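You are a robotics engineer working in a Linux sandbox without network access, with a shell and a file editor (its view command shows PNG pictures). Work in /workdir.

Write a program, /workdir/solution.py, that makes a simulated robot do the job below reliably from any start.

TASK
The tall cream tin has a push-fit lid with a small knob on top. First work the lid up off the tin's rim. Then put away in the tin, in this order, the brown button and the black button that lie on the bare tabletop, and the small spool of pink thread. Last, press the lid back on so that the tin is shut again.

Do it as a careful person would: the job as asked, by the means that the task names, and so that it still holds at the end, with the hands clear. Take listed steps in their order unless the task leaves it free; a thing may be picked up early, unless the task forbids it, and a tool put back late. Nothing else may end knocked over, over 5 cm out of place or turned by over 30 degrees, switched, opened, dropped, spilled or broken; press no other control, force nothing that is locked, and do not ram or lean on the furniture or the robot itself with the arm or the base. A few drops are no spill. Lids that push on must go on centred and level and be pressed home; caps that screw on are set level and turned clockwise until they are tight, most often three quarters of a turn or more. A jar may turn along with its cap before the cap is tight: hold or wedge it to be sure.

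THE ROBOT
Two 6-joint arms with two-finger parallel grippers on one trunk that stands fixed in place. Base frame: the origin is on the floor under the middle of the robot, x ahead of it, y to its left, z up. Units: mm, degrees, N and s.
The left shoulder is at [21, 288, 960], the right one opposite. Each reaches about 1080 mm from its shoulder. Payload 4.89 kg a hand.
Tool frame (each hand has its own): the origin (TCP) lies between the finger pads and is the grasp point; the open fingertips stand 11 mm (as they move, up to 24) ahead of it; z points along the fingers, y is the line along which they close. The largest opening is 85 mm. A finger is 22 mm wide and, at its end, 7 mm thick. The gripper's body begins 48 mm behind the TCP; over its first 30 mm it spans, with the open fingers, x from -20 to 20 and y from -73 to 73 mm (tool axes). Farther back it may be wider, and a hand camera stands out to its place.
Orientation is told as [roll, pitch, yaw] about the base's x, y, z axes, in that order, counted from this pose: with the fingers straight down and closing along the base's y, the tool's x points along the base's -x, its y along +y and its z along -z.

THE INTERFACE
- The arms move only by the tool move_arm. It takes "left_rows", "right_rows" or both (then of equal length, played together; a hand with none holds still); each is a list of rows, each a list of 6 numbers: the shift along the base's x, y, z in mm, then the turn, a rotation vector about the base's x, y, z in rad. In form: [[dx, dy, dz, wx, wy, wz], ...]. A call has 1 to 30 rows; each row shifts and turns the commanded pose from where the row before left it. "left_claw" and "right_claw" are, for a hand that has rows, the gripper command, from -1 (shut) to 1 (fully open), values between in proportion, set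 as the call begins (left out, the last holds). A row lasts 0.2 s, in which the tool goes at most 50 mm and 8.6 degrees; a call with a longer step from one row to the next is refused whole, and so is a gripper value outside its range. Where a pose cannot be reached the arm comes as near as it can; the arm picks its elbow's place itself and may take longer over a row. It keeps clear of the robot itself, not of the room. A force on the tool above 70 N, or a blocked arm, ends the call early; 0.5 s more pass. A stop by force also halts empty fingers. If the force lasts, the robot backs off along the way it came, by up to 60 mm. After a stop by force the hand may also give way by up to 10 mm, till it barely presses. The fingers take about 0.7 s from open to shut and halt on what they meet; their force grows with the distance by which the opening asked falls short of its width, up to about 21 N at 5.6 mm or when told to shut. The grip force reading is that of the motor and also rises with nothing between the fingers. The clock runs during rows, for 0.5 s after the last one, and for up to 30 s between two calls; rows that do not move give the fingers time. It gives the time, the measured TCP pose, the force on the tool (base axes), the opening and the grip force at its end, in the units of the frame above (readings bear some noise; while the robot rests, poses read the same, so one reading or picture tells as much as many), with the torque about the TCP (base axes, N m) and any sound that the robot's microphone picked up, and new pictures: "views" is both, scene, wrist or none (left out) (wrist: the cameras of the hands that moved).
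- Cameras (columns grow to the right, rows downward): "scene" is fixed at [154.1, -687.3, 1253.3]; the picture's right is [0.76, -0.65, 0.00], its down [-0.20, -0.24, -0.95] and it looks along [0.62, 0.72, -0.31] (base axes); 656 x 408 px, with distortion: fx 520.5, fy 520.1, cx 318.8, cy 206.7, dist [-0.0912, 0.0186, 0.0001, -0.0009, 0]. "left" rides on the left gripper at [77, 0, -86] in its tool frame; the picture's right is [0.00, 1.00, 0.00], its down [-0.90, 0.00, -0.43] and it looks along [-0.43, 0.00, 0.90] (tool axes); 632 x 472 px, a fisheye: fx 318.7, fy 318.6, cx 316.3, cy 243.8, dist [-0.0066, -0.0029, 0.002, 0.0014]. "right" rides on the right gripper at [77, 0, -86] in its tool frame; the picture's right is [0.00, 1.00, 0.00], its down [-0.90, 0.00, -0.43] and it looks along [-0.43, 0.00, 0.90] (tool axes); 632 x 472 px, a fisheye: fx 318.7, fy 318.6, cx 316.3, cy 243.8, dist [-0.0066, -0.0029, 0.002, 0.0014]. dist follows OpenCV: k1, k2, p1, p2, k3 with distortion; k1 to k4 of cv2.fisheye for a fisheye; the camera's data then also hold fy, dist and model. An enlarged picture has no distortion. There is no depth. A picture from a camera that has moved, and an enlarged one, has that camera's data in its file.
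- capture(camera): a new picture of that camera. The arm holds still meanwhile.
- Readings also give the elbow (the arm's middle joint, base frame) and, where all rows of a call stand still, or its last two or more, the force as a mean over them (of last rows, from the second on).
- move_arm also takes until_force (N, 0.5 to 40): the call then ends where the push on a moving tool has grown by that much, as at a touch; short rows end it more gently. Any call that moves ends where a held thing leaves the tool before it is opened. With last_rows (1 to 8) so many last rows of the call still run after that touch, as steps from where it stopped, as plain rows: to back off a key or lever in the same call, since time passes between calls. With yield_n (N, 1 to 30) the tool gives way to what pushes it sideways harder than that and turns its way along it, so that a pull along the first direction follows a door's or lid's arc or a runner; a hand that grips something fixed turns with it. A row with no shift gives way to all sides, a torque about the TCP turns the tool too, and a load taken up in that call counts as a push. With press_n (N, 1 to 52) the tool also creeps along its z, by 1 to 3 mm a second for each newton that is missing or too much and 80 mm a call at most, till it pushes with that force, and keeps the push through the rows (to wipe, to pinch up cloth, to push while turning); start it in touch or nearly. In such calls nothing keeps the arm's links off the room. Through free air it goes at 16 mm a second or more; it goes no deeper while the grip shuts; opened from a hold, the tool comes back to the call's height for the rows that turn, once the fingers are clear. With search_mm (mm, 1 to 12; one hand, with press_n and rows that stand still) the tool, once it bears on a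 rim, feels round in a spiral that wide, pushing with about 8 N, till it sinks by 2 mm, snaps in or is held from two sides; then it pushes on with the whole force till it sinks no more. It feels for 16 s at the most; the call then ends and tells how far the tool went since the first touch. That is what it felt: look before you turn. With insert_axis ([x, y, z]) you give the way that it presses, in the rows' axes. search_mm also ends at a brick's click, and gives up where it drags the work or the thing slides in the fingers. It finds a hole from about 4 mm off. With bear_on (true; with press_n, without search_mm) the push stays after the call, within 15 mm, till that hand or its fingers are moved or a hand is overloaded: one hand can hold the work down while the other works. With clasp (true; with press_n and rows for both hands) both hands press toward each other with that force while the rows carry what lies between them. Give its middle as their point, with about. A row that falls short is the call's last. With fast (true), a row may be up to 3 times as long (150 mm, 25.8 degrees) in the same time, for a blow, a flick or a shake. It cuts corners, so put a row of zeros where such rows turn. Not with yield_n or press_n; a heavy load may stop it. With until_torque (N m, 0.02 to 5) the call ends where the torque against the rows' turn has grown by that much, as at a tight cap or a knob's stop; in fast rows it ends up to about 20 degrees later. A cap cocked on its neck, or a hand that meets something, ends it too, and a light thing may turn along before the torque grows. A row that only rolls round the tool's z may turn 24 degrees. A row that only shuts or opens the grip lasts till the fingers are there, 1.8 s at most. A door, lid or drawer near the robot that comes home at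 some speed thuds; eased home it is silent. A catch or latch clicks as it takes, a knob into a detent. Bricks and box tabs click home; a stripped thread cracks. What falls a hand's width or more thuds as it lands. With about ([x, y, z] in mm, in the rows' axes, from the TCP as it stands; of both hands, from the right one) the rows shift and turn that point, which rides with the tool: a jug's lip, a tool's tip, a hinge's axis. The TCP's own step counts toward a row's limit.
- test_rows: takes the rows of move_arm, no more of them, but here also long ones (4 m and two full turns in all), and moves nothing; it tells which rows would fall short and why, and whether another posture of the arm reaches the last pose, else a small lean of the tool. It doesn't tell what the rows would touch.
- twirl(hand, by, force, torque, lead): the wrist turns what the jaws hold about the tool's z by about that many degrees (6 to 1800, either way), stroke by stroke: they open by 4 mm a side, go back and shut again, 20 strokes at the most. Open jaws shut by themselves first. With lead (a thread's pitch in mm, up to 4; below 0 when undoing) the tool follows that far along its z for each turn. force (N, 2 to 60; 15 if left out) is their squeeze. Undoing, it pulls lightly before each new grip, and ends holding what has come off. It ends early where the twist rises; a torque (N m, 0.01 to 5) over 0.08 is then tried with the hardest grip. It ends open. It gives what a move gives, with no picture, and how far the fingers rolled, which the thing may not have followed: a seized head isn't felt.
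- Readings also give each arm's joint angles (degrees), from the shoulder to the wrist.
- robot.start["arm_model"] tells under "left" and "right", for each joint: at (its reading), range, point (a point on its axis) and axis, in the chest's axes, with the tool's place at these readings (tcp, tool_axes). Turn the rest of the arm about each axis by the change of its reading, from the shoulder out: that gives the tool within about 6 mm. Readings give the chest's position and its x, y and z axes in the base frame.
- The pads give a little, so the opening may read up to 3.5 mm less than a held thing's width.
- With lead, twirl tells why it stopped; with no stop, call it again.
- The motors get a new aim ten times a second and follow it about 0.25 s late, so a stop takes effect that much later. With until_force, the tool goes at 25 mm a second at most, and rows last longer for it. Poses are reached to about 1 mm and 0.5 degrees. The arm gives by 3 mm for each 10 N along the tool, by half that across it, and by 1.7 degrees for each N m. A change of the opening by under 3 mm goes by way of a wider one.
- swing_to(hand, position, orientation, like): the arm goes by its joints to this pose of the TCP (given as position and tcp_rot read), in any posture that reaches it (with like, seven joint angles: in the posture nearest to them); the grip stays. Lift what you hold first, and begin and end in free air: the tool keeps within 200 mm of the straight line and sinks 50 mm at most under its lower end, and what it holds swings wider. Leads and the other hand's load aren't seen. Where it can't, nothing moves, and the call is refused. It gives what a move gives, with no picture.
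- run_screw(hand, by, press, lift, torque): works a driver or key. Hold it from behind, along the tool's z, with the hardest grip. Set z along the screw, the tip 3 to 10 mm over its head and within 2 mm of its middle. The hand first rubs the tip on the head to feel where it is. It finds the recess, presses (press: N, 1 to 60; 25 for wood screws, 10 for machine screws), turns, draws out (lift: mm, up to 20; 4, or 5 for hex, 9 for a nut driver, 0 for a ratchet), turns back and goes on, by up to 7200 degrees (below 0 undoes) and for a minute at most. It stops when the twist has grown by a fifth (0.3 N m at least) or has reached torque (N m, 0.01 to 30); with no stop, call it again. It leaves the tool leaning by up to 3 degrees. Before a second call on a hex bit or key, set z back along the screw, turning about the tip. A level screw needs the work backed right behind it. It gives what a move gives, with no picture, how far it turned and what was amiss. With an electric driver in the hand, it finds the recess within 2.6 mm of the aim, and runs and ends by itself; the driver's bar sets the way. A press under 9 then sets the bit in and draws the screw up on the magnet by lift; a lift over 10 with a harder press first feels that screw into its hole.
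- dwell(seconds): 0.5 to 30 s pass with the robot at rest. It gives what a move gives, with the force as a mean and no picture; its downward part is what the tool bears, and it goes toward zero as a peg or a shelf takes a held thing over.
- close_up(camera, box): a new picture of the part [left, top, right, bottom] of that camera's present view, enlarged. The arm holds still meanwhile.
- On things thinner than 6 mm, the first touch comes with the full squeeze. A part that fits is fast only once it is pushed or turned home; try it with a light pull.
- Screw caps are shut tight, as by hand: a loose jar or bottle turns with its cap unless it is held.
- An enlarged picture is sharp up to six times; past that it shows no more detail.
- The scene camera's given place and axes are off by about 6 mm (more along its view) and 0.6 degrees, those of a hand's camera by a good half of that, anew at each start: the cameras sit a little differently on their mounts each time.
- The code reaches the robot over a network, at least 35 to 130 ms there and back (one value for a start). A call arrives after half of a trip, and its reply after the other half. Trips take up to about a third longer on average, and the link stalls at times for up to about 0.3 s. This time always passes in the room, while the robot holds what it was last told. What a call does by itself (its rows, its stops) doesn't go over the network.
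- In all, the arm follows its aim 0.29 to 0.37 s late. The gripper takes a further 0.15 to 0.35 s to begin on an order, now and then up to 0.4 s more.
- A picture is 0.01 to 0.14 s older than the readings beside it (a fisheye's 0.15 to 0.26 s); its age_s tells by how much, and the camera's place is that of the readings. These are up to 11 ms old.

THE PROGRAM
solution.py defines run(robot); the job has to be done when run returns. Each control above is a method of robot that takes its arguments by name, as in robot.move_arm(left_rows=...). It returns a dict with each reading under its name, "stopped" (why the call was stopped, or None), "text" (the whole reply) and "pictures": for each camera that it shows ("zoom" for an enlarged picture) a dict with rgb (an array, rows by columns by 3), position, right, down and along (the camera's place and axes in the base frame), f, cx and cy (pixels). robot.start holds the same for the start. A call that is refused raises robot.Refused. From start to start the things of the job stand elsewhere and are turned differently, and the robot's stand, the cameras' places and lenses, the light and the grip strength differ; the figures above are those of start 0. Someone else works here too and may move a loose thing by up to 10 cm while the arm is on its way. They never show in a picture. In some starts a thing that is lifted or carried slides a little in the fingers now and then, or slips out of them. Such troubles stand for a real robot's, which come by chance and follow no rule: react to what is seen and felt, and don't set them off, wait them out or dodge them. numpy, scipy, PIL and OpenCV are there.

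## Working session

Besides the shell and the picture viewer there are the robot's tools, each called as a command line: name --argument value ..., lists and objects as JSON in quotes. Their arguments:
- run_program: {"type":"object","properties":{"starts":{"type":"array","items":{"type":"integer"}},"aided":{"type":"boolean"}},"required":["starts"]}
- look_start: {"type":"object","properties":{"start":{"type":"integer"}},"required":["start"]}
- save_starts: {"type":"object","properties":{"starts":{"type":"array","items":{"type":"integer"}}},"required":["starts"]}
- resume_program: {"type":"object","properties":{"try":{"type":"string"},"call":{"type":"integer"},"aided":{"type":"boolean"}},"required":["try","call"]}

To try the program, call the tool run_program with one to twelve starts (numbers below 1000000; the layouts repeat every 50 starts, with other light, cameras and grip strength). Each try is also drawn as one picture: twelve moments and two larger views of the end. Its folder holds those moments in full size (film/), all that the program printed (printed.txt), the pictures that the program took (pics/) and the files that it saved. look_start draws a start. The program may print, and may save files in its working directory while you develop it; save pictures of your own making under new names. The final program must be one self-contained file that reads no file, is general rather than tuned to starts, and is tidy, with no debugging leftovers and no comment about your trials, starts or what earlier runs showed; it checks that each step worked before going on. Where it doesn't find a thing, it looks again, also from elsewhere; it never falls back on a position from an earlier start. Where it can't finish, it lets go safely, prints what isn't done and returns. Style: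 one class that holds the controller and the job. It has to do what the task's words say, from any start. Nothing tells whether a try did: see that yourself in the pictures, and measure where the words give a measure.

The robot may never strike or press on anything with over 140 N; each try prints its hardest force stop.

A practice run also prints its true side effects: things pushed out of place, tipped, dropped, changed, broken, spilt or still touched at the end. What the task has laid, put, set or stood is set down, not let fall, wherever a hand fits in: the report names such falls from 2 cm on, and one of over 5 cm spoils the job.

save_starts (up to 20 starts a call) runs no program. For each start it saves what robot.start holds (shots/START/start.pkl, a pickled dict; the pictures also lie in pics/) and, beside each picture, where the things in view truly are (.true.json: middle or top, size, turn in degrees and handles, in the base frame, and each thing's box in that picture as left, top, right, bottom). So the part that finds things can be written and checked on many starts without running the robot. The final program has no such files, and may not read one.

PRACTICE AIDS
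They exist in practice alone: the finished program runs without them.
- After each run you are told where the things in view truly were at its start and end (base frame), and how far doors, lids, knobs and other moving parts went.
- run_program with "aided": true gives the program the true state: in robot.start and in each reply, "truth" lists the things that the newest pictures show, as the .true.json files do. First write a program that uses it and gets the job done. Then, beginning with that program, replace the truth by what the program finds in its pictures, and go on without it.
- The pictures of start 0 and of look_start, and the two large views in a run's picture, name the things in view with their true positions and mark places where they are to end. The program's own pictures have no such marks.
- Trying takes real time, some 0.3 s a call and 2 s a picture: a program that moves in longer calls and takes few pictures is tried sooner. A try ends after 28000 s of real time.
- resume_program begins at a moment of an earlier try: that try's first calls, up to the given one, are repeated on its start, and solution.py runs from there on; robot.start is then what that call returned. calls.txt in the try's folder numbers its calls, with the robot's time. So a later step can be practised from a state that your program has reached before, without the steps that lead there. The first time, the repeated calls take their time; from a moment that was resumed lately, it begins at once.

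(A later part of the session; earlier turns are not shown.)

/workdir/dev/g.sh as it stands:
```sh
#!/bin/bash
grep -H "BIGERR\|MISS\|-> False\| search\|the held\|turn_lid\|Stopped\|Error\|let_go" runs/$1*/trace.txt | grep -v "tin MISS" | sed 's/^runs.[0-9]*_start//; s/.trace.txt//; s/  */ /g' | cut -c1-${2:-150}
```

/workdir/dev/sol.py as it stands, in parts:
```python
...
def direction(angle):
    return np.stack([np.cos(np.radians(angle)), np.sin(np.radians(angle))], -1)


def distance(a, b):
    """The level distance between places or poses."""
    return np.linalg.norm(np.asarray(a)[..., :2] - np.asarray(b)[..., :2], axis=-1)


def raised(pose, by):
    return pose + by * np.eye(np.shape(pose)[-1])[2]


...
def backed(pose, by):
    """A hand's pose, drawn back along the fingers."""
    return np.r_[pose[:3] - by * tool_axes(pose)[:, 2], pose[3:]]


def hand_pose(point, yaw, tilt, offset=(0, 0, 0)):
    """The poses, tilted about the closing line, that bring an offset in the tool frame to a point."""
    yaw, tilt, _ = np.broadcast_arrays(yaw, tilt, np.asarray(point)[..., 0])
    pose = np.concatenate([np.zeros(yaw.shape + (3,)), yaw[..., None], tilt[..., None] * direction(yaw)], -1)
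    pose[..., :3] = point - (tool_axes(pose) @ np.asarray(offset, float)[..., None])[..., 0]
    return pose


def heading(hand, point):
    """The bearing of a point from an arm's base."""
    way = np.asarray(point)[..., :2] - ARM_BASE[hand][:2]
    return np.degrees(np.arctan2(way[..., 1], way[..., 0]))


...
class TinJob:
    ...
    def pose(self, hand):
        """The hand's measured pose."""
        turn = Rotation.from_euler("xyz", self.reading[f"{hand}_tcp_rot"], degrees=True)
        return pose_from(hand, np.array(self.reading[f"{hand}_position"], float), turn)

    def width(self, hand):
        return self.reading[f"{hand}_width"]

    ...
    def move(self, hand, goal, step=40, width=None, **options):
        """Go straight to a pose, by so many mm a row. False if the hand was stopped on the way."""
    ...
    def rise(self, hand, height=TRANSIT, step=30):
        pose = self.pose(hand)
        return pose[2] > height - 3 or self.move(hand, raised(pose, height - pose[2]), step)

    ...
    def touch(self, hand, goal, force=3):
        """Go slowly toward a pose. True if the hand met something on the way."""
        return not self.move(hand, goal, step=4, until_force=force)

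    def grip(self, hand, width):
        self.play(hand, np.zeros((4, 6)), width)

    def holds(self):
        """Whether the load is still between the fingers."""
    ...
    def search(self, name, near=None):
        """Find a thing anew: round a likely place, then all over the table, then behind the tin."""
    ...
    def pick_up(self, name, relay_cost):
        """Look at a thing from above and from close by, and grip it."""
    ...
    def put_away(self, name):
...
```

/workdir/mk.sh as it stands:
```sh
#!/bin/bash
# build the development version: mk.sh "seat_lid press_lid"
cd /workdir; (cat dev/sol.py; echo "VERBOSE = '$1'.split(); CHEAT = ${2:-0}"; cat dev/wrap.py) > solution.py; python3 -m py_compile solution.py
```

```bash
cd /workdir; cat > dev/x4.py <<'EOF'

def go(self):
    name = 'brown button'
    for k in range(4):
        self.pick_up(name, 12); load = self.load; hand = load.hand
        self.rise(hand, 990); print('holds', self.holds(), self.width(hand))
        # lay it against the tin's wall
        tin = self.at['tin']; a = (64, 110, 20, 160)[k]
        place = tin[:2] + 66 * direction(a)
        sgn = np.sign(load.tilt); yaw = a + (180 if sgn > 0 else 0); yaw = (yaw - heading(hand, tin) + 180) % 360 - 180 + heading(hand, tin)
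        tilt = sgn * 46.0
        goal = hand_pose([*place, 767], yaw, tilt, load.offset)
        self.move(hand, raised(goal, 990 - goal[2])); self.move(hand, raised(goal, 20)); self.touch(hand, goal); self.grip(hand, 32); self.load = None
        self.move(hand, backed(self.pose(hand), 40))
        self.search(name, np.r_[place, 760, 0, 0]); print('DIST', distance(self.at[name], self.at['tin']))
    self.put_away(name)
EOF
python3 dev/mkx.py 019_start52 21 dev/x4.py close_on
```

```text
(no output)
```

resume_program --try "019_start52" --call 107 --aided true

```text
start 52: the program ran to its end; ended at 367 s after 123 calls; force stops 0; side effects: none; picture: runs/021_start52/film.png
truly, at the start (base frame, mm): button tin middle [774.0, -290.0, 827.0], turned -151.0 degrees; button middle [784.0, -165.0, 762.0], turned -83.0 degrees; button middle [866.0, -87.0, 762.0], turned 100.0 degrees; thread spool middle [834.0, 32.0, 781.0], turned -146.0 degrees; lid middle [774.0, -290.0, 903.0], turned -151.0 degrees
truly, at the end (base frame, mm): button tin middle [774.0, -295.0, 827.0], turned -151.0 degrees; button middle [746.0, -284.0, 766.0], turned -164.0 degrees; button middle [866.0, -87.0, 762.0], turned 100.0 degrees; thread spool middle [834.0, 32.0, 781.0], turned -146.0 degrees; lid middle [817.0, -461.0, 782.0], turned -164.0 degrees; wrapped thread roll middle [1047.0, -359.0, 791.0], turned 90.0 degrees; wrapped thread roll middle [1061.0, -210.0, 787.0], turned 90.0 degrees; presser lever middle [1076.0, -608.0, 980.0], turned to -0.0 degrees (shut 0.0, open 70.0); bobbin cover middle [1058.0, -605.0, 807.0], slid to 0.0 (shut 0.0, open 68.0); thread tension nut middle [1057.0, -653.0, 935.0], turned to 0.0 degrees (shut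 -150.0, open 150.0); wrapped thread roll middle [1143.0, -352.0, 789.0], turned 90.0 degrees; strip of clear wrapping film middle [1116.0, -186.0, 767.0], its own corners [[1112.0, -242.0, 766.0], [1139.0, -154.0, 793.0], [1127.0, -133.0, 770.0], [1107.0, -214.0, 784.0]], 76% lying open; needle bar middle [1110.0, -643.0, 863.0], slid to 0.0 (shut 0.0, open 23.0)
truly, parts that move: zip tape turns from 0 (shut) to 100 (open) degrees: 0.3 at the start, 0.3 to 0.3 on the way, 0.3 at the end; zip tape turns from 0 (shut) to 100 (open) degrees: 0.3 at the start, 0.3 to 0.3 on the way, 0.3 at the end; zip tape turns from 0 (shut) to 100 (open) degrees: 0 at the start, 0 to 0 on the way, 0 at the end; zip tape turns from 0 (shut) to 100 (open) degrees: 0.1 at the start, 0.1 to 0.1 on the way, 0.1 at the end; zip tape turns from 0 (shut) to 100 (open) degrees: 0.2 at the start, 0.2 to 0.2 on the way, 0.2 at the end; zip tape turns from 0 (shut) to 100 (open) degrees: -0 at the start, -0 to -0 on the way, -0 at the end; zip tape turns from 0 (shut) to 100 (open) degrees: -0 at the start, -0 to -0 on the way, -0 at the end; zip tape turns from 0 (shut) to 100 (open) degrees: -0.2 at the start, -0.2 to -0.2 on the way, -0.2 at the end
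slips 2 searches 4 seats 0 BIGERR 0 MISS 6 t 367.2 end
```

```bash
cd /workdir; grep -v "unseen" runs/021_start52/trace.txt | sed 's/  */ /g' | cut -c1-190 | head -150
```

```text
 0 160.8 pick_up ['brown button', 12]
 0 160.8 plan_grasp -> {'name': 'brown button', 'hand': 'right', 'pose': '[ 803.4 -226.8 786.6 -115.5 -10.3 -21.7]', 'width': 22, 'tilt': 24.0, 'cost': 54.3}
 3 167.9 spot #0x1 tin [ 774.4 -289.6 760. -0. -0. ] err [0.4 0.4] tz 827.0 tilt 0
 3 167.9 spot #0x1 brown button [ 804.1 -228. 760. 0. 0. ] err [1.1 1. ] tz 762.0 tilt 0
 3 167.9 plan_grasp -> {'name': 'brown button', 'hand': 'right', 'pose': '[ 804.8 -226.4 786.6 -115.5 -10.3 -21.7]', 'width': 22, 'tilt': 24.0, 'cost': 53.3}
 7 172.4 spot #1x1 tin MISS [[774.0, -290.0, 827.0]]
 7 172.4 spot #1x1 brown button [ 803.5 -229. 760. 0. 0. ] err [0.5 0. ] tz 762.0 tilt 0
 7 172.4 close_on [{'name': 'brown button', 'hand': 'right', 'pose': '[ 804.8 -226.4 786.6 -115.5 -10.3 -21.7]', 'width': 22, 'tilt': 24.0, 'cost': 53.3}]
 8 174.1 . r [ -0.1 -2.6 -36.8] [ 804.5 -229.3 795.3 -115.5 -10.4 -21.3] w 40.6 F [-0.5, -0.1, 0.0] T [-0.02, -0.01, 0.0] 
 9 175.1 . r [-0.2 1.9 -0.7] [ 804.3 -227.4 793.8 -115.6 -10.1 -21.7] w 40.6 F [-0.1, -0.1, -0.4] T [0.05, 0.0, 0.02] 
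 10 176.8 . r [ -0. -0. -13.2] [ 804.5 -227.3 785.1 -115.6 -10.4 -22. ] w 40.6 F [0.0, -0.6, 0.7] T [-0.03, 0.0, 0.04] stopped in row 4 (right hand): the force 
 11 177.9 . r [0. 0. 0.9] [ 804.2 -227.2 785.9 -115.6 -10.4 -22. ] w 40.6 F [0.2, -0.3, -0.1] T [0.02, -0.02, 0.01] 
 12 180.1 . r [0. 0. 0.] [ 804.5 -227.2 786.3 -115.6 -10.4 -22. ] w 21.6 F [-0.01, 0.5, 0.89] T [0.05, 0.02, 0.02] 
holds True 21.6
 18 190.8 search ['brown button', '[ 803.3 -230.3 760. 0. 0. ]']
 25 202.2 spot #3x2 tin [ 773.2 -292.4 760. 0. 0. ] err [-0.8 -0.4] tz 827.0 tilt 0
 25 202.2 spot #3x2 brown button [ 804.1 -229.7 760. 0. 0. ] err [0.1 0.3] tz 762.0 tilt 0
DIST 69.99376543269064
 25 202.2 pick_up ['brown button', 12]
 25 202.2 plan_grasp -> {'name': 'brown button', 'hand': 'right', 'pose': '[ 804.5 -228.8 786.6 -115.7 -9.5 -19.8]', 'width': 22, 'tilt': 22.0, 'cost': 49.3}
 28 210.1 spot #4x1 tin [ 773.8 -292.5 760. -0. -0. ] err [-0.2 -0.5] tz 827.0 tilt 0
 28 210.1 spot #4x1 brown button [ 805.5 -228.9 760. 0. 0. ] err [1.5 1.1] tz 762.0 tilt 0
 28 210.1 plan_grasp -> {'name': 'brown button', 'hand': 'right', 'pose': '[ 805.9 -228.1 786.6 -115.6 -9.5 -19.8]', 'width': 22, 'tilt': 22.0, 'cost': 47.6}
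 32 214.6 spot #5x1 tin MISS [[774.0, -292.0, 827.0]]
 32 214.6 spot #5x1 brown button [ 804.8 -229.6 760. 0. 0. ] err [0.8 0.4] tz 762.0 tilt 0
 32 214.6 close_on [{'name': 'brown button', 'hand': 'right', 'pose': '[ 805.9 -228.1 786.6 -115.6 -9.5 -19.8]', 'width': 22, 'tilt': 22.0, 'cost': 47.6}]
 33 216.3 . r [ -1.4 -1.1 -37.1] [ 803.8 -228.3 794.6 -115.6 -9.7 -19.8] w 39.5 F [-0.1, 0.6, 0.0] T [0.03, -0.03, 0.05] 
 34 217.4 . r [ 1.4 -0.4 -0. ] [ 806.1 -229.1 794.9 -115.7 -9.3 -20.2] w 39.5 F [0.7, 0.0, -0.7] T [0.01, 0.03, -0.03] 
 35 219.1 . r [ -0.9 0.4 -14.3] [ 805.9 -229.2 785. -115.6 -9.3 -19.5] w 39.5 F [-0.2, -0.9, 1.6] T [-0.02, 0.04, 0.03] stopped in row 4 (right hand): the force 
 36 220.2 . r [0. 0. 0.9] [ 805.1 -230. 785.8 -115.6 -9.3 -19.5] w 39.5 F [-0.7, 0.4, 0.4] T [-0.02, 0.01, 0.02] 
 37 222.4 . r [0. 0. 0.] [ 805. -229.9 786.7 -115.6 -9.3 -19.5] w 21.3 F [-0.09, 0.08, 1.79] T [0.02, 0.02, 0.03] 
holds True 21.4
 43 234.5 search ['brown button', '[ 751.2 -230.5 760. 0. 0. ]']
 50 245.2 spot #7x2 tin [ 772.9 -293.1 760. 0. 0. ] err [-0.1 -0.1] tz 827.0 tilt 0
 50 245.2 spot #7x2 brown button [ 750.1 -229.5 760. -0. -0. ] err [0.1 0.5] tz 762.0 tilt 0
DIST 67.55604738687201
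 50 245.2 pick_up ['brown button', 12]
 50 245.2 plan_grasp -> {'name': 'brown button', 'hand': 'right', 'pose': '[ 748.2 -222.9 786.1 -74.6 9.6 -34.7]', 'width': 22, 'tilt': 36.0, 'cost': 64.4}
 53 251.8 spot #8x1 tin MISS [[773.0, -293.0, 827.0]]
 53 251.8 spot #8x1 brown button [ 750.2 -229.3 760. -0. -0. ] err [0.2 0.7] tz 762.0 tilt 0
 53 251.8 plan_grasp -> {'name': 'brown button', 'hand': 'right', 'pose': '[ 748.6 -223.5 786.3 -74.6 9.1 -32.8]', 'width': 22, 'tilt': 34.0, 'cost': 62.8}
 57 256.2 spot #9x1 brown button [ 750.5 -229.7 760. -0. 0. ] err [0.5 0.3] tz 762.0 tilt 0
 57 256.2 close_on [{'name': 'brown button', 'hand': 'right', 'pose': '[ 748.6 -223.5 786.3 -74.6 9.1 -32.8]', 'width': 22, 'tilt': 34.0, 'cost': 62.8}]
 58 257.9 . r [ 0.1 -0.1 -37.4] [ 748.7 -224.9 793.6 -74.6 8.8 -32.6] w 39.6 F [-0.7, -0.2, 1.4] T [0.03, -0.01, 0.03] 
 59 259.6 . r [ 0.2 1. -13.3] [ 748.7 -223.4 785. -74.6 8.9 -32.7] w 39.6 F [-1.0, -0.3, 1.1] T [0.03, -0.05, -0.01] stopped in row 4 (right hand): the force 
 60 260.7 . r [0. 0. 0.9] [ 748.5 -223.3 785.7 -74.6 8.8 -32.6] w 39.6 F [0.8, -0.1, -0.4] T [-0.01, 0.01, -0.02] 
 61 262.9 . r [0. 0. 0.] [ 748.7 -223.2 786.4 -74.6 8.9 -32.7] w 21.6 F [0.26, 0.1, 1.15] T [-0.01, 0.0, 0.04] 
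 62 264.9 . r [ 0. 0. 203.6] [ 747. -224. 923.8 -74.5 9. -32.6] w 0.1 F [-0.2, -0.6, -0.1] T [-0.03, -0.02, -0.02] stopped in row 7 (right hand): the held thud
holds False 0.1
 68 276.9 search ['brown button', '[ 834.9 -270.5 760. 0. 0. ]']
 75 288.8 spot #11x2 tin [ 771.6 -294.8 760. -0. 0. ] err [-0.4 0.2] tz 827.0 tilt 0
 75 288.8 spot #11x2 brown button [ 809.8 -213.9 760. 0. 0. ] err [-0.2 1.1] tz 762.0 tilt 0
DIST 89.43537663892143
 75 288.8 pick_up ['brown button', 12]
 75 288.8 plan_grasp -> {'name': 'brown button', 'hand': 'right', 'pose': '[ 809.6 -214.7 786.4 -104.6 -4.5 -17.4]', 'width': 22, 'tilt': 18.0, 'cost': 26.0}
 78 296.0 spot #12x1 tin [ 771.9 -295.1 760. -0. -0. ] err [-0.1 -0.1] tz 827.0 tilt 0
 78 296.0 spot #12x1 brown button [ 810.9 -213.9 760. 0. -0. ] err [0.9 1.1] tz 762.0 tilt 0
 78 296.0 plan_grasp -> {'name': 'brown button', 'hand': 'right', 'pose': '[ 810.8 -214.7 786.4 -94.7 -1.5 -17.9]', 'width': 22, 'tilt': 18.0, 'cost': 25.7}
 82 300.7 spot #13x1 tin MISS [[772.0, -295.0, 827.0]]
 82 300.7 spot #13x1 brown button [ 810.3 -214.3 760. 0. 0. ] err [0.3 0.7] tz 762.0 tilt 0
 82 300.7 close_on [{'name': 'brown button', 'hand': 'right', 'pose': '[ 810.8 -214.7 786.4 -94.7 -1.5 -17.9]', 'width': 22, 'tilt': 18.0, 'cost': 25.7}]
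 83 302.4 . r [ -0.1 0.1 -37.8] [ 811.5 -215.3 793.7 -94.5 -1.5 -17.8] w 40.5 F [0.4, 0.2, 0.4] T [0.0, 0.0, -0.02] 
 84 303.4 . r [-1.2 0.2 0.7] [ 810.1 -215.1 794.3 -94.6 -1.2 -18.3] w 40.5 F [-0.4, -0.2, 0.0] T [0.02, -0.01, -0.01] 
 85 305.1 . r [ 0.2 -0. -13.9] [ 809.7 -215.8 784.8 -94.5 -1.5 -17.8] w 40.5 F [0.4, 1.1, 1.2] T [-0.01, -0.02, 0.01] stopped in row 4 (right hand): the force 
 86 306.2 . r [0. 0. 0.9] [ 809.7 -215.9 784.8 -94.5 -1.5 -17.8] w 40.5 F [-0.6, 0.2, 0.7] T [-0.02, -0.02, 0.0] 
 87 308.4 . r [0. 0. 0.] [ 810.1 -215.6 786.3 -94.5 -1.4 -17.8] w 21.9 F [-0.1, -0.06, 2.64] T [0.02, 0.0, -0.03] 
holds True 21.9
 93 320.4 search ['brown button', '[ 709.9 -272.6 760. 0. 0. ]']
100 331.0 spot #15x2 tin [ 772.2 -294.8 760. -0. -0. ] err [0.2 0.2] tz 827.0 tilt 0
100 331.0 spot #15x2 brown button [ 710. -274.3 760. 0. -0. ] err [-1. -0.3] tz 762.0 tilt 0
DIST 65.53163605080209
100 331.0 put_away ['brown button']
100 331.0 fetch ['brown button']
100 331.0 pick_up ['brown button', 12]
100 331.0 plan_grasp -> {'name': 'brown button', 'hand': 'right', 'pose': '[ 703.4 -272.3 786.1 -17.4 34.4 -10.7]', 'width': 22, 'tilt': 36.0, 'cost': 63.2}
103 336.1 spot #16x1 tin MISS [[772.0, -295.0, 827.0]]
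103 336.1 spot #16x1 lid MISS [[817.0, -461.0, 782.0]]
103 336.1 spot #16x1 brown button [ 709.2 -273.1 760. 0. 0. ] err [-1.8 0.9] tz 762.0 tilt 0
103 336.1 plan_grasp -> {'name': 'brown button', 'hand': 'right', 'pose': '[ 703.4 -271.3 786.3 -17.3 32.5 -10.1]', 'width': 22, 'tilt': 34.0, 'cost': 61.0}
107 340.7 spot #17x1 brown button [ 709.8 -273.6 760. -0. -0. ] err [-1.2 0.4] tz 762.0 tilt 0
107 340.7 close_on [{'name': 'brown button', 'hand': 'right', 'pose': '[ 703.4 -271.3 786.3 -17.3 32.5 -10.1]', 'width': 22, 'tilt': 34.0, 'cost': 61.0}]
108 342.4 . r [ -0.3 -1.4 -36.1] [ 703.8 -272.4 795.2 -17.2 32.3 -9.9] w 40.2 F [-0.3, 0.3, 0.4] T [-0.02, 0.02, 0.01] 
109 344.1 . r [ 0.3 0.6 -14.9] [ 703.9 -272.4 784.7 -17.2 32.3 -10. ] w 40.2 F [0.5, 0.2, 0.3] T [0.01, -0.01, 0.0] stopped in row 4 (right hand): the force 
110 345.2 . r [0. 0. 0.9] [ 703.6 -272.4 785.6 -17.2 32.3 -10. ] w 40.2 F [0.0, 0.2, -0.8] T [-0.01, 0.0, 0.01] 
111 347.4 . r [0. 0. 0.] [ 703.5 -272.4 786.1 -17.2 32.3 -10. ] w 21.5 F [-0.19, -0.14, 0.81] T [0.02, 0.03, -0.01] 
111 347.4 lower_into_tin 
111 347.4 plan_lift -> [ 824.3 -138.1 786.3 20.2 31.9 11.8]
113 352.4 plan_release -> [ 772.2 -294.8 874.7 10. 0. 0. ]
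116 355.5 spot #18x1 tin [ 774.4 -294.2 760. -0. -0. ] err [0.4 0.8] tz 827.0 tilt 0
116 355.5 plan_release -> [ 774.4 -294.2 874.7 10. 0. 0. ]
118 359.6 . r [ -0.7 0.7 -48.7] [ 774.2 -293.6 892.8 9.8 0. 0. ] w 0.0 F [0.3, -0.2, 0.3] T [-0.02, -0.03, 0.02] stopped in row 11 (right hand): the held thud
119 361.2 look_into_tin ['right']
123 367.2 spot #19x1 tin [ 774.3 -293.6 760. -0. -0. ] err [0.3 1.4] tz 827.0 tilt 0
123 367.2 look_into_tin -> 420
end
```

```bash
cd /workdir; grep -h "plan_release" runs/017_start1[6-9]/trace.txt | sed 's/  */ /g' | head -8; ./mk.sh "" 0.2
```

```text
 80 122.0 plan_release -> [ 923.5 -171.8 875. 16. 3.8 1.1]
 84 127.2 plan_release -> [ 922.8 -171.2 875. 16.1 3.8 1.1]
107 163.3 plan_release -> [ 925.1 -170. 875.3 16.1 3.8 1.1]
111 168.5 plan_release -> [ 924.9 -170.6 875.3 16.1 3.8 1.1]
152 238.3 plan_release -> [ 920.7 -172.7 877.6 16. 2.9 0.8]
156 243.6 plan_release -> [ 920.4 -172. 877.6 16.1 2.9 0.8]
 69 113.0 plan_release -> [937.2 43.9 876.7 -23.2 14.7 -6.3]
 73 118.2 plan_release -> [936.9 44.2 876.7 -23.2 14.7 -6.3]
```

run_program --starts '[50,56,51,53,55,57,58,59,60,61]' --aided true

```text
start 50: the program ran to its end; ended at 432 s after 288 calls; force stops 0; side effects: none; picture: runs/022_start50/film.png
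truly, at the start (base frame, mm): button tin middle [739.0, -301.0, 827.0], turned 22.0 degrees; button middle [700.0, 200.0, 762.0], turned -73.0 degrees; button middle [868.0, 132.0, 762.0], turned -104.0 degrees; thread spool middle [863.0, 277.0, 781.0], turned -152.0 degrees; lid middle [739.0, -301.0, 903.0], turned 22.0 degrees
truly, at the end (base frame, mm): button tin middle [739.0, -300.0, 827.0], turned 22.0 degrees; thread spool middle [743.0, -304.0, 779.0], turned -84.0 degrees; lid middle [739.0, -301.0, 904.0], turned 25.0 degrees
truly, parts that move: presser lever turns from 0 (shut) to 70 (open) degrees: -0 at the start, -0 to -0 on the way, -0 at the end; zip tape turns from 0 (shut) to 100 (open) degrees: 0.3 at the start, 0.2 to 0.3 on the way, 0.3 at the end; thread tension nut turns from -150 (shut) to 150 (open) degrees: 0 at the start, 0 to 0 on the way, 0 at the end; bobbin cover slides from 0 (shut) to 68 (open) mm: 0 at the start, 0 to 0 on the way, 0 at the end; needle bar slides from 0 (shut) to 23 (open) mm: 0 at the start, 0 to 0 on the way, 0 at the end; presser bar slides from 0 (shut) to 12 (open) mm: -0 at the start, -0 to -0 on the way, -0 at the end; sprung presser shoe slides from 0 (shut) to 6 (open) mm: -0 at the start, -0 to -0 on the way, -0 at the end; roller foot turns from 0 (shut) to 360 (open) degrees: 0 at the start, 0 to 0 on the way, 0 at the end
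slips 4 searches 3 seats 1 BIGERR 0 MISS 5 t 432.0 Done: both buttons and the spool are in the tin, and its lid is pressed home.

start 56: the program ran to its end; ended at 213 s after 129 calls; force stops 0; side effects: none; picture: runs/022_start56/film.png
truly, at the start (base frame, mm): button tin middle [980.0, -43.0, 827.0], turned -156.0 degrees; button middle [962.0, 115.0, 762.0], turned 57.0 degrees; button middle [876.0, 87.0, 762.0], turned -71.0 degrees; thread spool middle [789.0, 297.0, 781.0], turned -71.0 degrees
truly, at the end (base frame, mm): button tin middle [982.0, -43.0, 827.0], turned -156.0 degrees; button middle [962.0, 115.0, 762.0], turned 57.0 degrees; button middle [876.0, 87.0, 762.0], turned -71.0 degrees; thread spool middle [789.0, 297.0, 781.0], turned -71.0 degrees
truly, parts that move: presser lever turns from 0 (shut) to 70 (open) degrees: -0 at the start, -0 to -0 on the way, -0 at the end; thread tension nut turns from -150 (shut) to 150 (open) degrees: 0 at the start, 0 to 0 on the way, 0 at the end; zip tape turns from 0 (shut) to 100 (open) degrees: 0.3 at the start, 0.3 to 0.3 on the way, 0.3 at the end; zip tape turns from 0 (shut) to 100 (open) degrees: 0 at the start, 0 to 0 on the way, 0 at the end; zip tape turns from 0 (shut) to 100 (open) degrees: 0.2 at the start, 0.2 to 0.2 on the way, 0.2 at the end; zip tape turns from 0 (shut) to 100 (open) degrees: 0.1 at the start, 0.1 to 0.1 on the way, 0.1 at the end; zip tape turns from 0 (shut) to 100 (open) degrees: -0.1 at the start, -0.1 to -0.1 on the way, -0.1 at the end; zip tape turns from 0 (shut) to 100 (open) degrees: -0 at the start, -0 to -0 on the way, -0 at the end
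slips 4 searches 2 seats 0 BIGERR 0 MISS 6 t 213.3 128  205.6  let_go

start 51: the program ran to its end; ended at 353 s after 237 calls; force stops 0; side effects: none; picture: runs/022_start51/film.png
truly, at the start (base frame, mm): button tin middle [911.0, -169.0, 827.0], turned 36.0 degrees; button middle [778.0, 42.0, 762.0], turned 36.0 degrees; button middle [948.0, 215.0, 762.0], turned 98.0 degrees; thread spool middle [912.0, 63.0, 781.0], turned 9.0 degrees
truly, at the end (base frame, mm): button tin middle [911.0, -169.0, 827.0], turned 36.0 degrees; thread spool middle [904.0, -193.0, 778.0], turned -68.0 degrees
truly, parts that move: presser lever turns from 0 (shut) to 70 (open) degrees: -0 at the start, -0 to -0 on the way, -0 at the end; zip tape turns from 0 (shut) to 100 (open) degrees: 0.3 at the start, 0.3 to 0.3 on the way, 0.3 at the end; zip tape turns from 0 (shut) to 100 (open) degrees: 0 at the start, 0 to 0 on the way, 0 at the end; zip tape turns from 0 (shut) to 100 (open) degrees: 0.1 at the start, 0.1 to 0.1 on the way, 0.1 at the end; zip tape turns from 0 (shut) to 100 (open) degrees: 0.2 at the start, 0.2 to 0.2 on the way, 0.2 at the end; zip tape turns from 0 (shut) to 100 (open) degrees: -0 at the start, -0 to -0 on the way, -0 at the end; zip tape turns from 0 (shut) to 100 (open) degrees: -0 at the start, -0 to -0 on the way, -0 at the end; bobbin cover slides from 0 (shut) to 68 (open) mm: 0 at the start, 0 to 0 on the way, 0 at the end
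slips 5 searches 2 seats 1 BIGERR 0 MISS 3 t 352.7 Done: both buttons and the spool are in the tin, and its lid is pressed home.

start 53: the program ran to its end; ended at 446 s after 283 calls; force stops 0; side effects: button tin/cap was dropped, not set down; picture: runs/022_start53/film.png
truly, at the start (base frame, mm): button tin middle [941.0, 35.0, 827.0], turned -131.0 degrees; button middle [766.0, -123.0, 762.0], turned 73.0 degrees; button middle [893.0, 295.0, 762.0], turned -4.0 degrees; thread spool middle [872.0, 339.0, 781.0], turned -22.0 degrees
truly, at the end (base frame, mm): button tin middle [946.0, 38.0, 827.0], turned -132.0 degrees
truly, parts that move: presser lever turns from 0 (shut) to 70 (open) degrees: -0 at the start, -0 to -0 on the way, -0 at the end; zip tape turns from 0 (shut) to 100 (open) degrees: 0.3 at the start, 0.3 to 0.3 on the way, 0.3 at the end; zip tape turns from 0 (shut) to 100 (open) degrees: 0.2 at the start, 0.2 to 0.2 on the way, 0.2 at the end; zip tape turns from 0 (shut) to 100 (open) degrees: -0 at the start, -0 to -0 on the way, -0 at the end; zip tape turns from 0 (shut) to 100 (open) degrees: 0 at the start, 0 to 0 on the way, 0 at the end; zip tape turns from 0 (shut) to 100 (open) degrees: 0 at the start, 0 to 0 on the way, 0 at the end; zip tape turns from 0 (shut) to 100 (open) degrees: -0 at the start, -0 to -0 on the way, -0 at the end; zip tape turns from 0 (shut) to 100 (open) degrees: 0.1 at the start, 0.1 to 0.1 on the way, 0.1 at the end
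slips 5 searches 5 seats 1 BIGERR 0 MISS 4 t 446.4 Done: both buttons and the spool are in the tin, and its lid is pressed home.

start 55: the program ran to its end; ended at 300 s after 195 calls; force stops 0; side effects: none; picture: runs/022_start55/film.png
truly, at the start (base frame, mm): button tin middle [818.0, -24.0, 827.0], turned -110.0 degrees; button middle [771.0, 156.0, 762.0], turned -103.0 degrees; button middle [714.0, -60.0, 762.0], turned -159.0 degrees; thread spool middle [831.0, 268.0, 781.0], turned 78.0 degrees; lid middle [818.0, -24.0, 903.0], turned -110.0 degrees
truly, at the end (base frame, mm): button tin middle [817.0, -21.0, 827.0], turned -110.0 degrees; button middle [815.0, -23.0, 766.0], turned -95.0 degrees; button middle [797.0, 4.0, 766.0], turned -178.0 degrees; thread spool middle [794.0, -21.0, 787.0], turned 54.0 degrees
truly, parts that move: zip tape turns from 0 (shut) to 100 (open) degrees: 0.3 at the start, -0 to 0.3 on the way, -0 at the end; zip tape turns from 0 (shut) to 100 (open) degrees: 0.3 at the start, 0.3 to 0.3 on the way, 0.3 at the end; zip tape turns from 0 (shut) to 100 (open) degrees: 0.2 at the start, 0.2 to 0.2 on the way, 0.2 at the end; zip tape turns from 0 (shut) to 100 (open) degrees: -0.1 at the start, -0.1 to -0.1 on the way, -0.1 at the end; zip tape turns from 0 (shut) to 100 (open) degrees: -0 at the start, -0 to -0 on the way, -0 at the end; zip tape turns from 0 (shut) to 100 (open) degrees: 0 at the start, 0 to 0 on the way, 0 at the end; zip tape turns from 0 (shut) to 100 (open) degrees: -0 at the start, -0 to -0 on the way, -0 at the end; zip tape turns from 0 (shut) to 100 (open) degrees: 0.1 at the start, 0.1 to 0.1 on the way, 0.1 at the end
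slips 4 searches 2 seats 1 BIGERR 0 MISS 1 t 300.1 Done: both buttons and the spool are in the tin, and its lid is pressed home.

start 57: the program ran to its end; ended at 227 s after 160 calls; force stops 0; side effects: none; picture: runs/022_start57/film.png
truly, at the start (base frame, mm): button tin middle [748.0, -254.0, 827.0], turned -62.0 degrees; button middle [880.0, -130.0, 762.0], turned -105.0 degrees; button middle [697.0, 9.0, 762.0], turned 120.0 degrees; thread spool middle [656.0, 320.0, 781.0], turned 67.0 degrees; lid middle [748.0, -254.0, 903.0], turned -62.0 degrees
truly, at the end (base frame, mm): button tin middle [749.0, -253.0, 827.0], turned -62.0 degrees; button middle [784.0, -244.0, 766.0], turned -24.0 degrees; button middle [773.0, -277.0, 766.0], turned 109.0 degrees; thread spool middle [742.0, -272.0, 785.0], turned -156.0 degrees; lid middle [749.0, -253.0, 903.0], turned -62.0 degrees
truly, parts that move: presser lever turns from 0 (shut) to 70 (open) degrees: -0 at the start, -0 to -0 on the way, -0 at the end; zip tape turns from 0 (shut) to 100 (open) degrees: 0.3 at the start, 0.3 to 0.3 on the way, 0.3 at the end; zip tape turns from 0 (shut) to 100 (open) degrees: 0.3 at the start, 0.3 to 0.3 on the way, 0.3 at the end; zip tape turns from 0 (shut) to 100 (open) degrees: 0.2 at the start, 0.2 to 0.2 on the way, 0.2 at the end; zip tape turns from 0 (shut) to 100 (open) degrees: 0.1 at the start, 0.1 to 0.1 on the way, 0.1 at the end; zip tape turns from 0 (shut) to 100 (open) degrees: -0.1 at the start, -0.1 to -0.1 on the way, -0.1 at the end; zip tape turns from 0 (shut) to 100 (open) degrees: 0 at the start, 0 to 0 on the way, 0 at the end; zip tape turns from 0 (shut) to 100 (open) degrees: -0 at the start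, -0 to -0 on the way, -0 at the end
slips 4 searches 0 seats 1 BIGERR 0 MISS 2 t 227.1 Done: both buttons and the spool are in the tin, and its lid is pressed home.

start 58: the program ran to its end; ended at 368 s after 265 calls; force stops 0; side effects: none; picture: runs/022_start58/film.png
truly, at the start (base frame, mm): button tin middle [752.0, -392.0, 827.0], turned -99.0 degrees; button middle [854.0, -155.0, 762.0], turned -93.0 degrees; button middle [876.0, -4.0, 762.0], turned -9.0 degrees; thread spool middle [888.0, 125.0, 781.0], turned 20.0 degrees; lid middle [752.0, -392.0, 903.0], turned -99.0 degrees
truly, at the end (base frame, mm): button tin middle [751.0, -395.0, 827.0], turned -97.0 degrees; thread spool middle [725.0, -393.0, 785.0], turned 138.0 degrees; lid middle [751.0, -395.0, 903.0], turned -99.0 degrees
truly, parts that move: presser lever turns from 0 (shut) to 70 (open) degrees: -0 at the start, -0 to -0 on the way, -0 at the end; zip tape turns from 0 (shut) to 100 (open) degrees: 0.3 at the start, 0.3 to 0.3 on the way, 0.3 at the end; thread tension nut turns from -150 (shut) to 150 (open) degrees: 0 at the start, 0 to 0 on the way, 0 at the end; bobbin cover slides from 0 (shut) to 68 (open) mm: 0 at the start, 0 to 0 on the way, 0 at the end; needle bar slides from 0 (shut) to 23 (open) mm: 0 at the start, 0 to 0 on the way, 0 at the end; presser bar slides from 0 (shut) to 12 (open) mm: -0 at the start, -0 to -0 on the way, -0 at the end; sprung presser shoe slides from 0 (shut) to 6 (open) mm: -0 at the start, -0 to -0 on the way, -0 at the end; roller foot turns from 0 (shut) to 360 (open) degrees: 0 at the start, 0 to 0 on the way, 0 at the end
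slips 3 searches 1 seats 2 BIGERR 0 MISS 2 t 368.2 Done: both buttons and the spool are in the tin, and its lid is pressed home.

start 59: the program ran to its end; ended at 238 s after 169 calls; force stops 0; side effects: none; picture: runs/022_start59/film.png
truly, at the start (base frame, mm): button tin middle [864.0, -188.0, 827.0], turned -156.0 degrees; button middle [805.0, 106.0, 762.0], turned 161.0 degrees; button middle [783.0, 25.0, 762.0], turned 36.0 degrees; thread spool middle [684.0, -1.0, 781.0], turned -110.0 degrees; lid middle [864.0, -188.0, 903.0], turned -156.0 degrees
truly, at the end (base frame, mm): button tin middle [863.0, -187.0, 827.0], turned -156.0 degrees; button middle [863.0, -189.0, 766.0], turned 160.0 degrees; button middle [867.0, -213.0, 766.0], turned 24.0 degrees; thread spool middle [861.0, -188.0, 789.0], turned -128.0 degrees
truly, parts that move: zip tape turns from 0 (shut) to 100 (open) degrees: 0.3 at the start, 0.3 to 0.3 on the way, 0.3 at the end; zip tape turns from 0 (shut) to 100 (open) degrees: 0.2 at the start, 0.2 to 0.2 on the way, 0.2 at the end; presser lever turns from 0 (shut) to 70 (open) degrees: -0 at the start, -0 to -0 on the way, -0 at the end; thread tension nut turns from -150 (shut) to 150 (open) degrees: 0 at the start, 0 to 0 on the way, 0 at the end; bobbin cover slides from 0 (shut) to 68 (open) mm: 0 at the start, 0 to 0 on the way, 0 at the end; needle bar slides from 0 (shut) to 23 (open) mm: 0 at the start, 0 to 0 on the way, 0 at the end; presser bar slides from 0 (shut) to 12 (open) mm: -0 at the start, -0 to -0 on the way, -0 at the end; sprung presser shoe slides from 0 (shut) to 6 (open) mm: -0 at the start, -0 to -0 on the way, -0 at the end
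slips 2 searches 0 seats 1 BIGERR 0 MISS 3 t 237.7 Done: both buttons and the spool are in the tin, and its lid is pressed home.

start 60: the program ran to its end; ended at 372 s after 249 calls; force stops 0; side effects: none; picture: runs/022_start60/film.png
truly, at the start (base frame, mm): button tin middle [881.0, -173.0, 827.0], turned -171.0 degrees; button middle [905.0, 25.0, 762.0], turned -109.0 degrees; button middle [801.0, 96.0, 762.0], turned -105.0 degrees; thread spool middle [843.0, 319.0, 781.0], turned -6.0 degrees; lid middle [881.0, -173.0, 903.0], turned -171.0 degrees
truly, at the end (base frame, mm): button tin middle [882.0, -172.0, 827.0], turned -172.0 degrees; thread spool middle [884.0, -196.0, 778.0], turned 47.0 degrees
truly, parts that move: zip tape turns from 0 (shut) to 100 (open) degrees: 0.3 at the start, 0.3 to 0.3 on the way, 0.3 at the end; zip tape turns from 0 (shut) to 100 (open) degrees: 0 at the start, 0 to 0 on the way, 0 at the end; zip tape turns from 0 (shut) to 100 (open) degrees: 0.1 at the start, 0.1 to 0.1 on the way, 0.1 at the end; zip tape turns from 0 (shut) to 100 (open) degrees: 0.2 at the start, 0.2 to 0.2 on the way, 0.2 at the end; zip tape turns from 0 (shut) to 100 (open) degrees: -0.1 at the start, -0.1 to -0.1 on the way, -0.1 at the end; zip tape turns from 0 (shut) to 100 (open) degrees: -0 at the start, -0 to -0 on the way, -0 at the end; zip tape turns from 0 (shut) to 100 (open) degrees: -0 at the start, -0 to -0 on the way, -0 at the end; zip tape turns from 0 (shut) to 100 (open) degrees: 0 at the start, 0 to 0 on the way, 0 at the end
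slips 4 searches 3 seats 1 BIGERR 0 MISS 6 t 371.9 Done: both buttons and the spool are in the tin, and its lid is pressed home.

start 61: the program ran to its end; ended at 401 s after 273 calls; force stops 0; side effects: none; picture: runs/022_start61/film.png
truly, at the start (base frame, mm): button tin middle [850.0, -152.0, 827.0], turned 172.0 degrees; button middle [854.0, -49.0, 762.0], turned 119.0 degrees; button middle [812.0, 70.0, 762.0], turned 172.0 degrees; thread spool middle [922.0, 127.0, 781.0], turned -62.0 degrees; lid middle [850.0, -152.0, 903.0], turned 172.0 degrees
truly, at the end (base frame, mm): button tin middle [849.0, -150.0, 827.0], turned 172.0 degrees; thread spool middle [831.0, -135.0, 785.0], turned -82.0 degrees
truly, parts that move: presser lever turns from 0 (shut) to 70 (open) degrees: -0 at the start, -0 to -0 on the way, -0 at the end; zip tape turns from 0 (shut) to 100 (open) degrees: 0.3 at the start, 0.3 to 0.3 on the way, 0.3 at the end; zip tape turns from 0 (shut) to 100 (open) degrees: 0.3 at the start, 0.3 to 0.3 on the way, 0.3 at the end; zip tape turns from 0 (shut) to 100 (open) degrees: 0 at the start, 0 to 0 on the way, 0 at the end; zip tape turns from 0 (shut) to 100 (open) degrees: 0.2 at the start, 0.2 to 0.2 on the way, 0.2 at the end; zip tape turns from 0 (shut) to 100 (open) degrees: 0.1 at the start, 0.1 to 0.1 on the way, 0.1 at the end; zip tape turns from 0 (shut) to 100 (open) degrees: -0.1 at the start, -0.1 to -0.1 on the way, -0.1 at the end; zip tape turns from 0 (shut) to 100 (open) degrees: -0 at the start, -0 to -0 on the way, -0 at the end
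slips 6 searches 5 seats 4 BIGERR 0 MISS 12 t 401.4 Done: both buttons and the spool are in the tin, and its lid is pressed home.
```

```bash
cd /workdir; grep -v "unseen\|plan_lift\|plan_release" runs/022_start56/trace.txt | sed 's/  */ /g' | cut -c1-200 | tail -62; echo; dev/g.sh 022_start53 190
```

```text
 0 0.0 survey 
 26 30.2 spot #7x8 lid [977.7 -42.9 881. -0. -0. ] err [-2.3 0.1] tz 903.0 tilt 0
 26 30.2 spot #7x8 spool [789. 296.6 781.5 0. -0. ] err [ 0. -0.4] tz 781.0 tilt 0
 26 30.2 spot #7x8 brown button [961.1 114.8 760. -0. 0. ] err [-0.9 -0.2] tz 762.0 tilt 0
 26 30.2 spot #7x8 black button [875.3 86.9 760. 0. 0. ] err [-0.7 -0.1] tz 762.0 tilt 0
 26 30.2 open_tin 
 26 30.2 fetch ['lid']
 26 30.2 pick_up ['lid', 300]
 26 30.2 plan_grasp -> {'name': 'lid', 'hand': 'right', 'pose': '[970.5 -45.9 935.8 22.3 24. 9.9]', 'width': 21, 'tilt': 26.0, 'cost': 30.2}
 29 39.8 spot #8x1 lid [978.9 -43.6 881. 0. -0. ] err [-1.1 -0.6] tz 903.0 tilt 0
 29 39.8 spot #8x1 brown button [959.7 113.5 760. 0. -0. ] err [-2.3 -1.5] tz 762.0 tilt 0
 29 39.8 spot #8x1 black button [873.4 85.5 760. 0. -0. ] err [-2.6 -1.5] tz 762.0 tilt 0
 29 39.8 plan_grasp -> {'name': 'lid', 'hand': 'right', 'pose': '[971.7 -46.5 935.8 22.3 24.1 9.9]', 'width': 21, 'tilt': 26.0, 'cost': 30.2}
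 33 43.2 spot #9x1 lid [979.4 -43.3 881. 0. -0. ] err [-0.6 -0.3] tz 903.0 tilt 0
 33 43.2 spot #9x1 brown button [960.1 113.8 760. 0. -0. ] err [-1.9 -1.2] tz 762.0 tilt 0
 33 43.2 spot #9x1 black button [873.9 85.7 760. 0. -0. ] err [-2.1 -1.3] tz 762.0 tilt 0
 33 43.2 close_on [{'name': 'lid', 'hand': 'right', 'pose': '[971.7 -46.5 935.8 22.3 24.1 9.9]', 'width': 21, 'tilt': 26.0, 'cost': 30.2}]
 36 50.1 INJECT the held lid [971.2 -46.6 937.3 21.8 24.2 9.8]
 39 54.8 INJECT the held lid [971.8 -46.8 945.8 21.8 24.2 9.8]
 43 59.9 search ['lid', '[971.6 -46.7 949.2 21.9 24.3 9.9]']
 44 61.0 . r [ 0. 0. 25.8] [972.8 -46.2 965.8 21.8 24.2 9.8] w 0.0 F [0.4, 0.4, -0.5] T [0.02, 0.02, 0.0] stopped in row 1 (right hand): the held 
 51 70.5 spot #11x2 lid [981.3 -42.4 881. 0. -0. ] err [-0.7 -0.4] tz 903.0 tilt 0
 51 70.5 fetch ['lid']
 51 70.5 pick_up ['lid', 300]
 51 70.5 plan_grasp -> {'name': 'lid', 'hand': 'right', 'pose': '[974.2 -45.3 935.7 22.3 25. 10.2]', 'width': 21, 'tilt': 27.0, 'cost': 31.2}
 54 78.2 spot #12x1 lid [980.7 -42.9 881. 0. -0. ] err [-1.3 -0.9] tz 903.0 tilt 0
 54 78.2 spot #12x1 brown button [959.9 113.5 760. 0. -0. ] err [-2.1 -1.5] tz 762.0 tilt 0
 54 78.2 spot #12x1 black button [874. 83.9 760. -0. 0. ] err [-2. -3.1] tz 762.0 tilt 0
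 54 78.2 plan_grasp -> {'name': 'lid', 'hand': 'right', 'pose': '[973.6 -45.8 935.8 22.3 24.1 9.9]', 'width': 21, 'tilt': 26.0, 'cost': 30.2}
 58 81.8 spot #13x1 lid [980.9 -42.7 881. 0. -0. ] err [-1.1 -0.7] tz 903.0 tilt 0
 58 81.8 spot #13x1 brown button [960.2 113.7 760. 0. -0. ] err [-1.8 -1.3] tz 762.0 tilt 0
 58 81.8 spot #13x1 black button [874. 85.5 760. -0. -0. ] err [-2. -1.5] tz 762.0 tilt 0
 58 81.8 close_on [{'name': 'lid', 'hand': 'right', 'pose': '[973.6 -45.8 935.8 22.3 24.1 9.9]', 'width': 21, 'tilt': 26.0, 'cost': 30.2}]
 63 90.4 . r [0. 0. 8.] [973.8 -45.6 944.1 22.2 24.5 10.1] w 20.5 F [-0.3, -0.1, -0.6] T [-0.02, -0.01, 0.01] pop
 64 92.0 set_down 
 64 92.0 plan_set_down -> ['[ 974. -220. 760.]', '[ 966.5 -221.6 814.8 12.3 25.4 5.6]']
 65 94.6 INJECT the held lid [ 970.7 -133.3 967.9 17.7 24.7 7.9]
 69 99.8 set_down -> False
 69 99.8 search ['lid', '[ 970.8 -133.2 968.3 17.7 24.7 7.9]']
 76 109.5 spot #15x2 lid MISS [[980.0, -262.0, 783.0]]
102 145.2 spot #23x8 lid MISS [[980.0, -262.0, 783.0]]
108 160.4 spot #25x2 lid MISS [[980.0, -262.0, 783.0]]
115 176.1 spot #27x2 lid MISS []
121 190.9 spot #29x2 lid MISS [[980.0, -262.0, 783.0]]
128 205.6 spot #31x2 lid MISS [[980.0, -262.0, 783.0]]
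Stopped: the lid is nowhere to be seen. Not done: take the lid off; put the brown button into the tin; put the black button into the tin; put the spool into the tin; press the lid on.
128 205.6 let_go 

53: 38 57.1 INJECT the held lid [936.7 37.9 951.6 -23.7 17.8 -7.6]
53: 42 61.7 search ['lid', '[936.6 37.8 951.7 -23.7 17.8 -7.6]']
53: 59 87.2 INJECT the held lid [936.3 38. 942.4 -23.6 17.3 -7.4]
53: 63 91.9 . l [ 0. 0. 18.] [936.9 37.6 953.3 -23.6 17.3 -7.4] w 0.0 F [0.5, -0.1, -0.9] T [-0.02, 0.0, -0.02] stopped in row 4 (left hand): the held t snap
53: 64 93.4 search ['lid', '[936.8 37.5 954.1 -23.6 17.3 -7.4]']
53: 86 124.6 INJECT the held lid [900.4 -29.3 968.4 -28. 16.7 -8.9]
53: 90 129.4 set_down -> False
53: 90 129.4 search ['lid', '[900.2 -29.6 968.6 -28. 16.7 -8.9]']
53: 98 145.5 turn_lid_over 
53: 98 145.5 search ['lid']
53:116 198.4 INJECT the held lid [ 864. -130.4 988.5 30.9 11.8 -39.4]
53:119 201.7 hand_lid_over -> False
53:119 201.7 let_go 
53:120 203.2 search ['lid', '[ 470.2 -481.5 1130. 0.1 0.1 0. ]']
53:127 216.0 spot #23x2 lid MISS []
```

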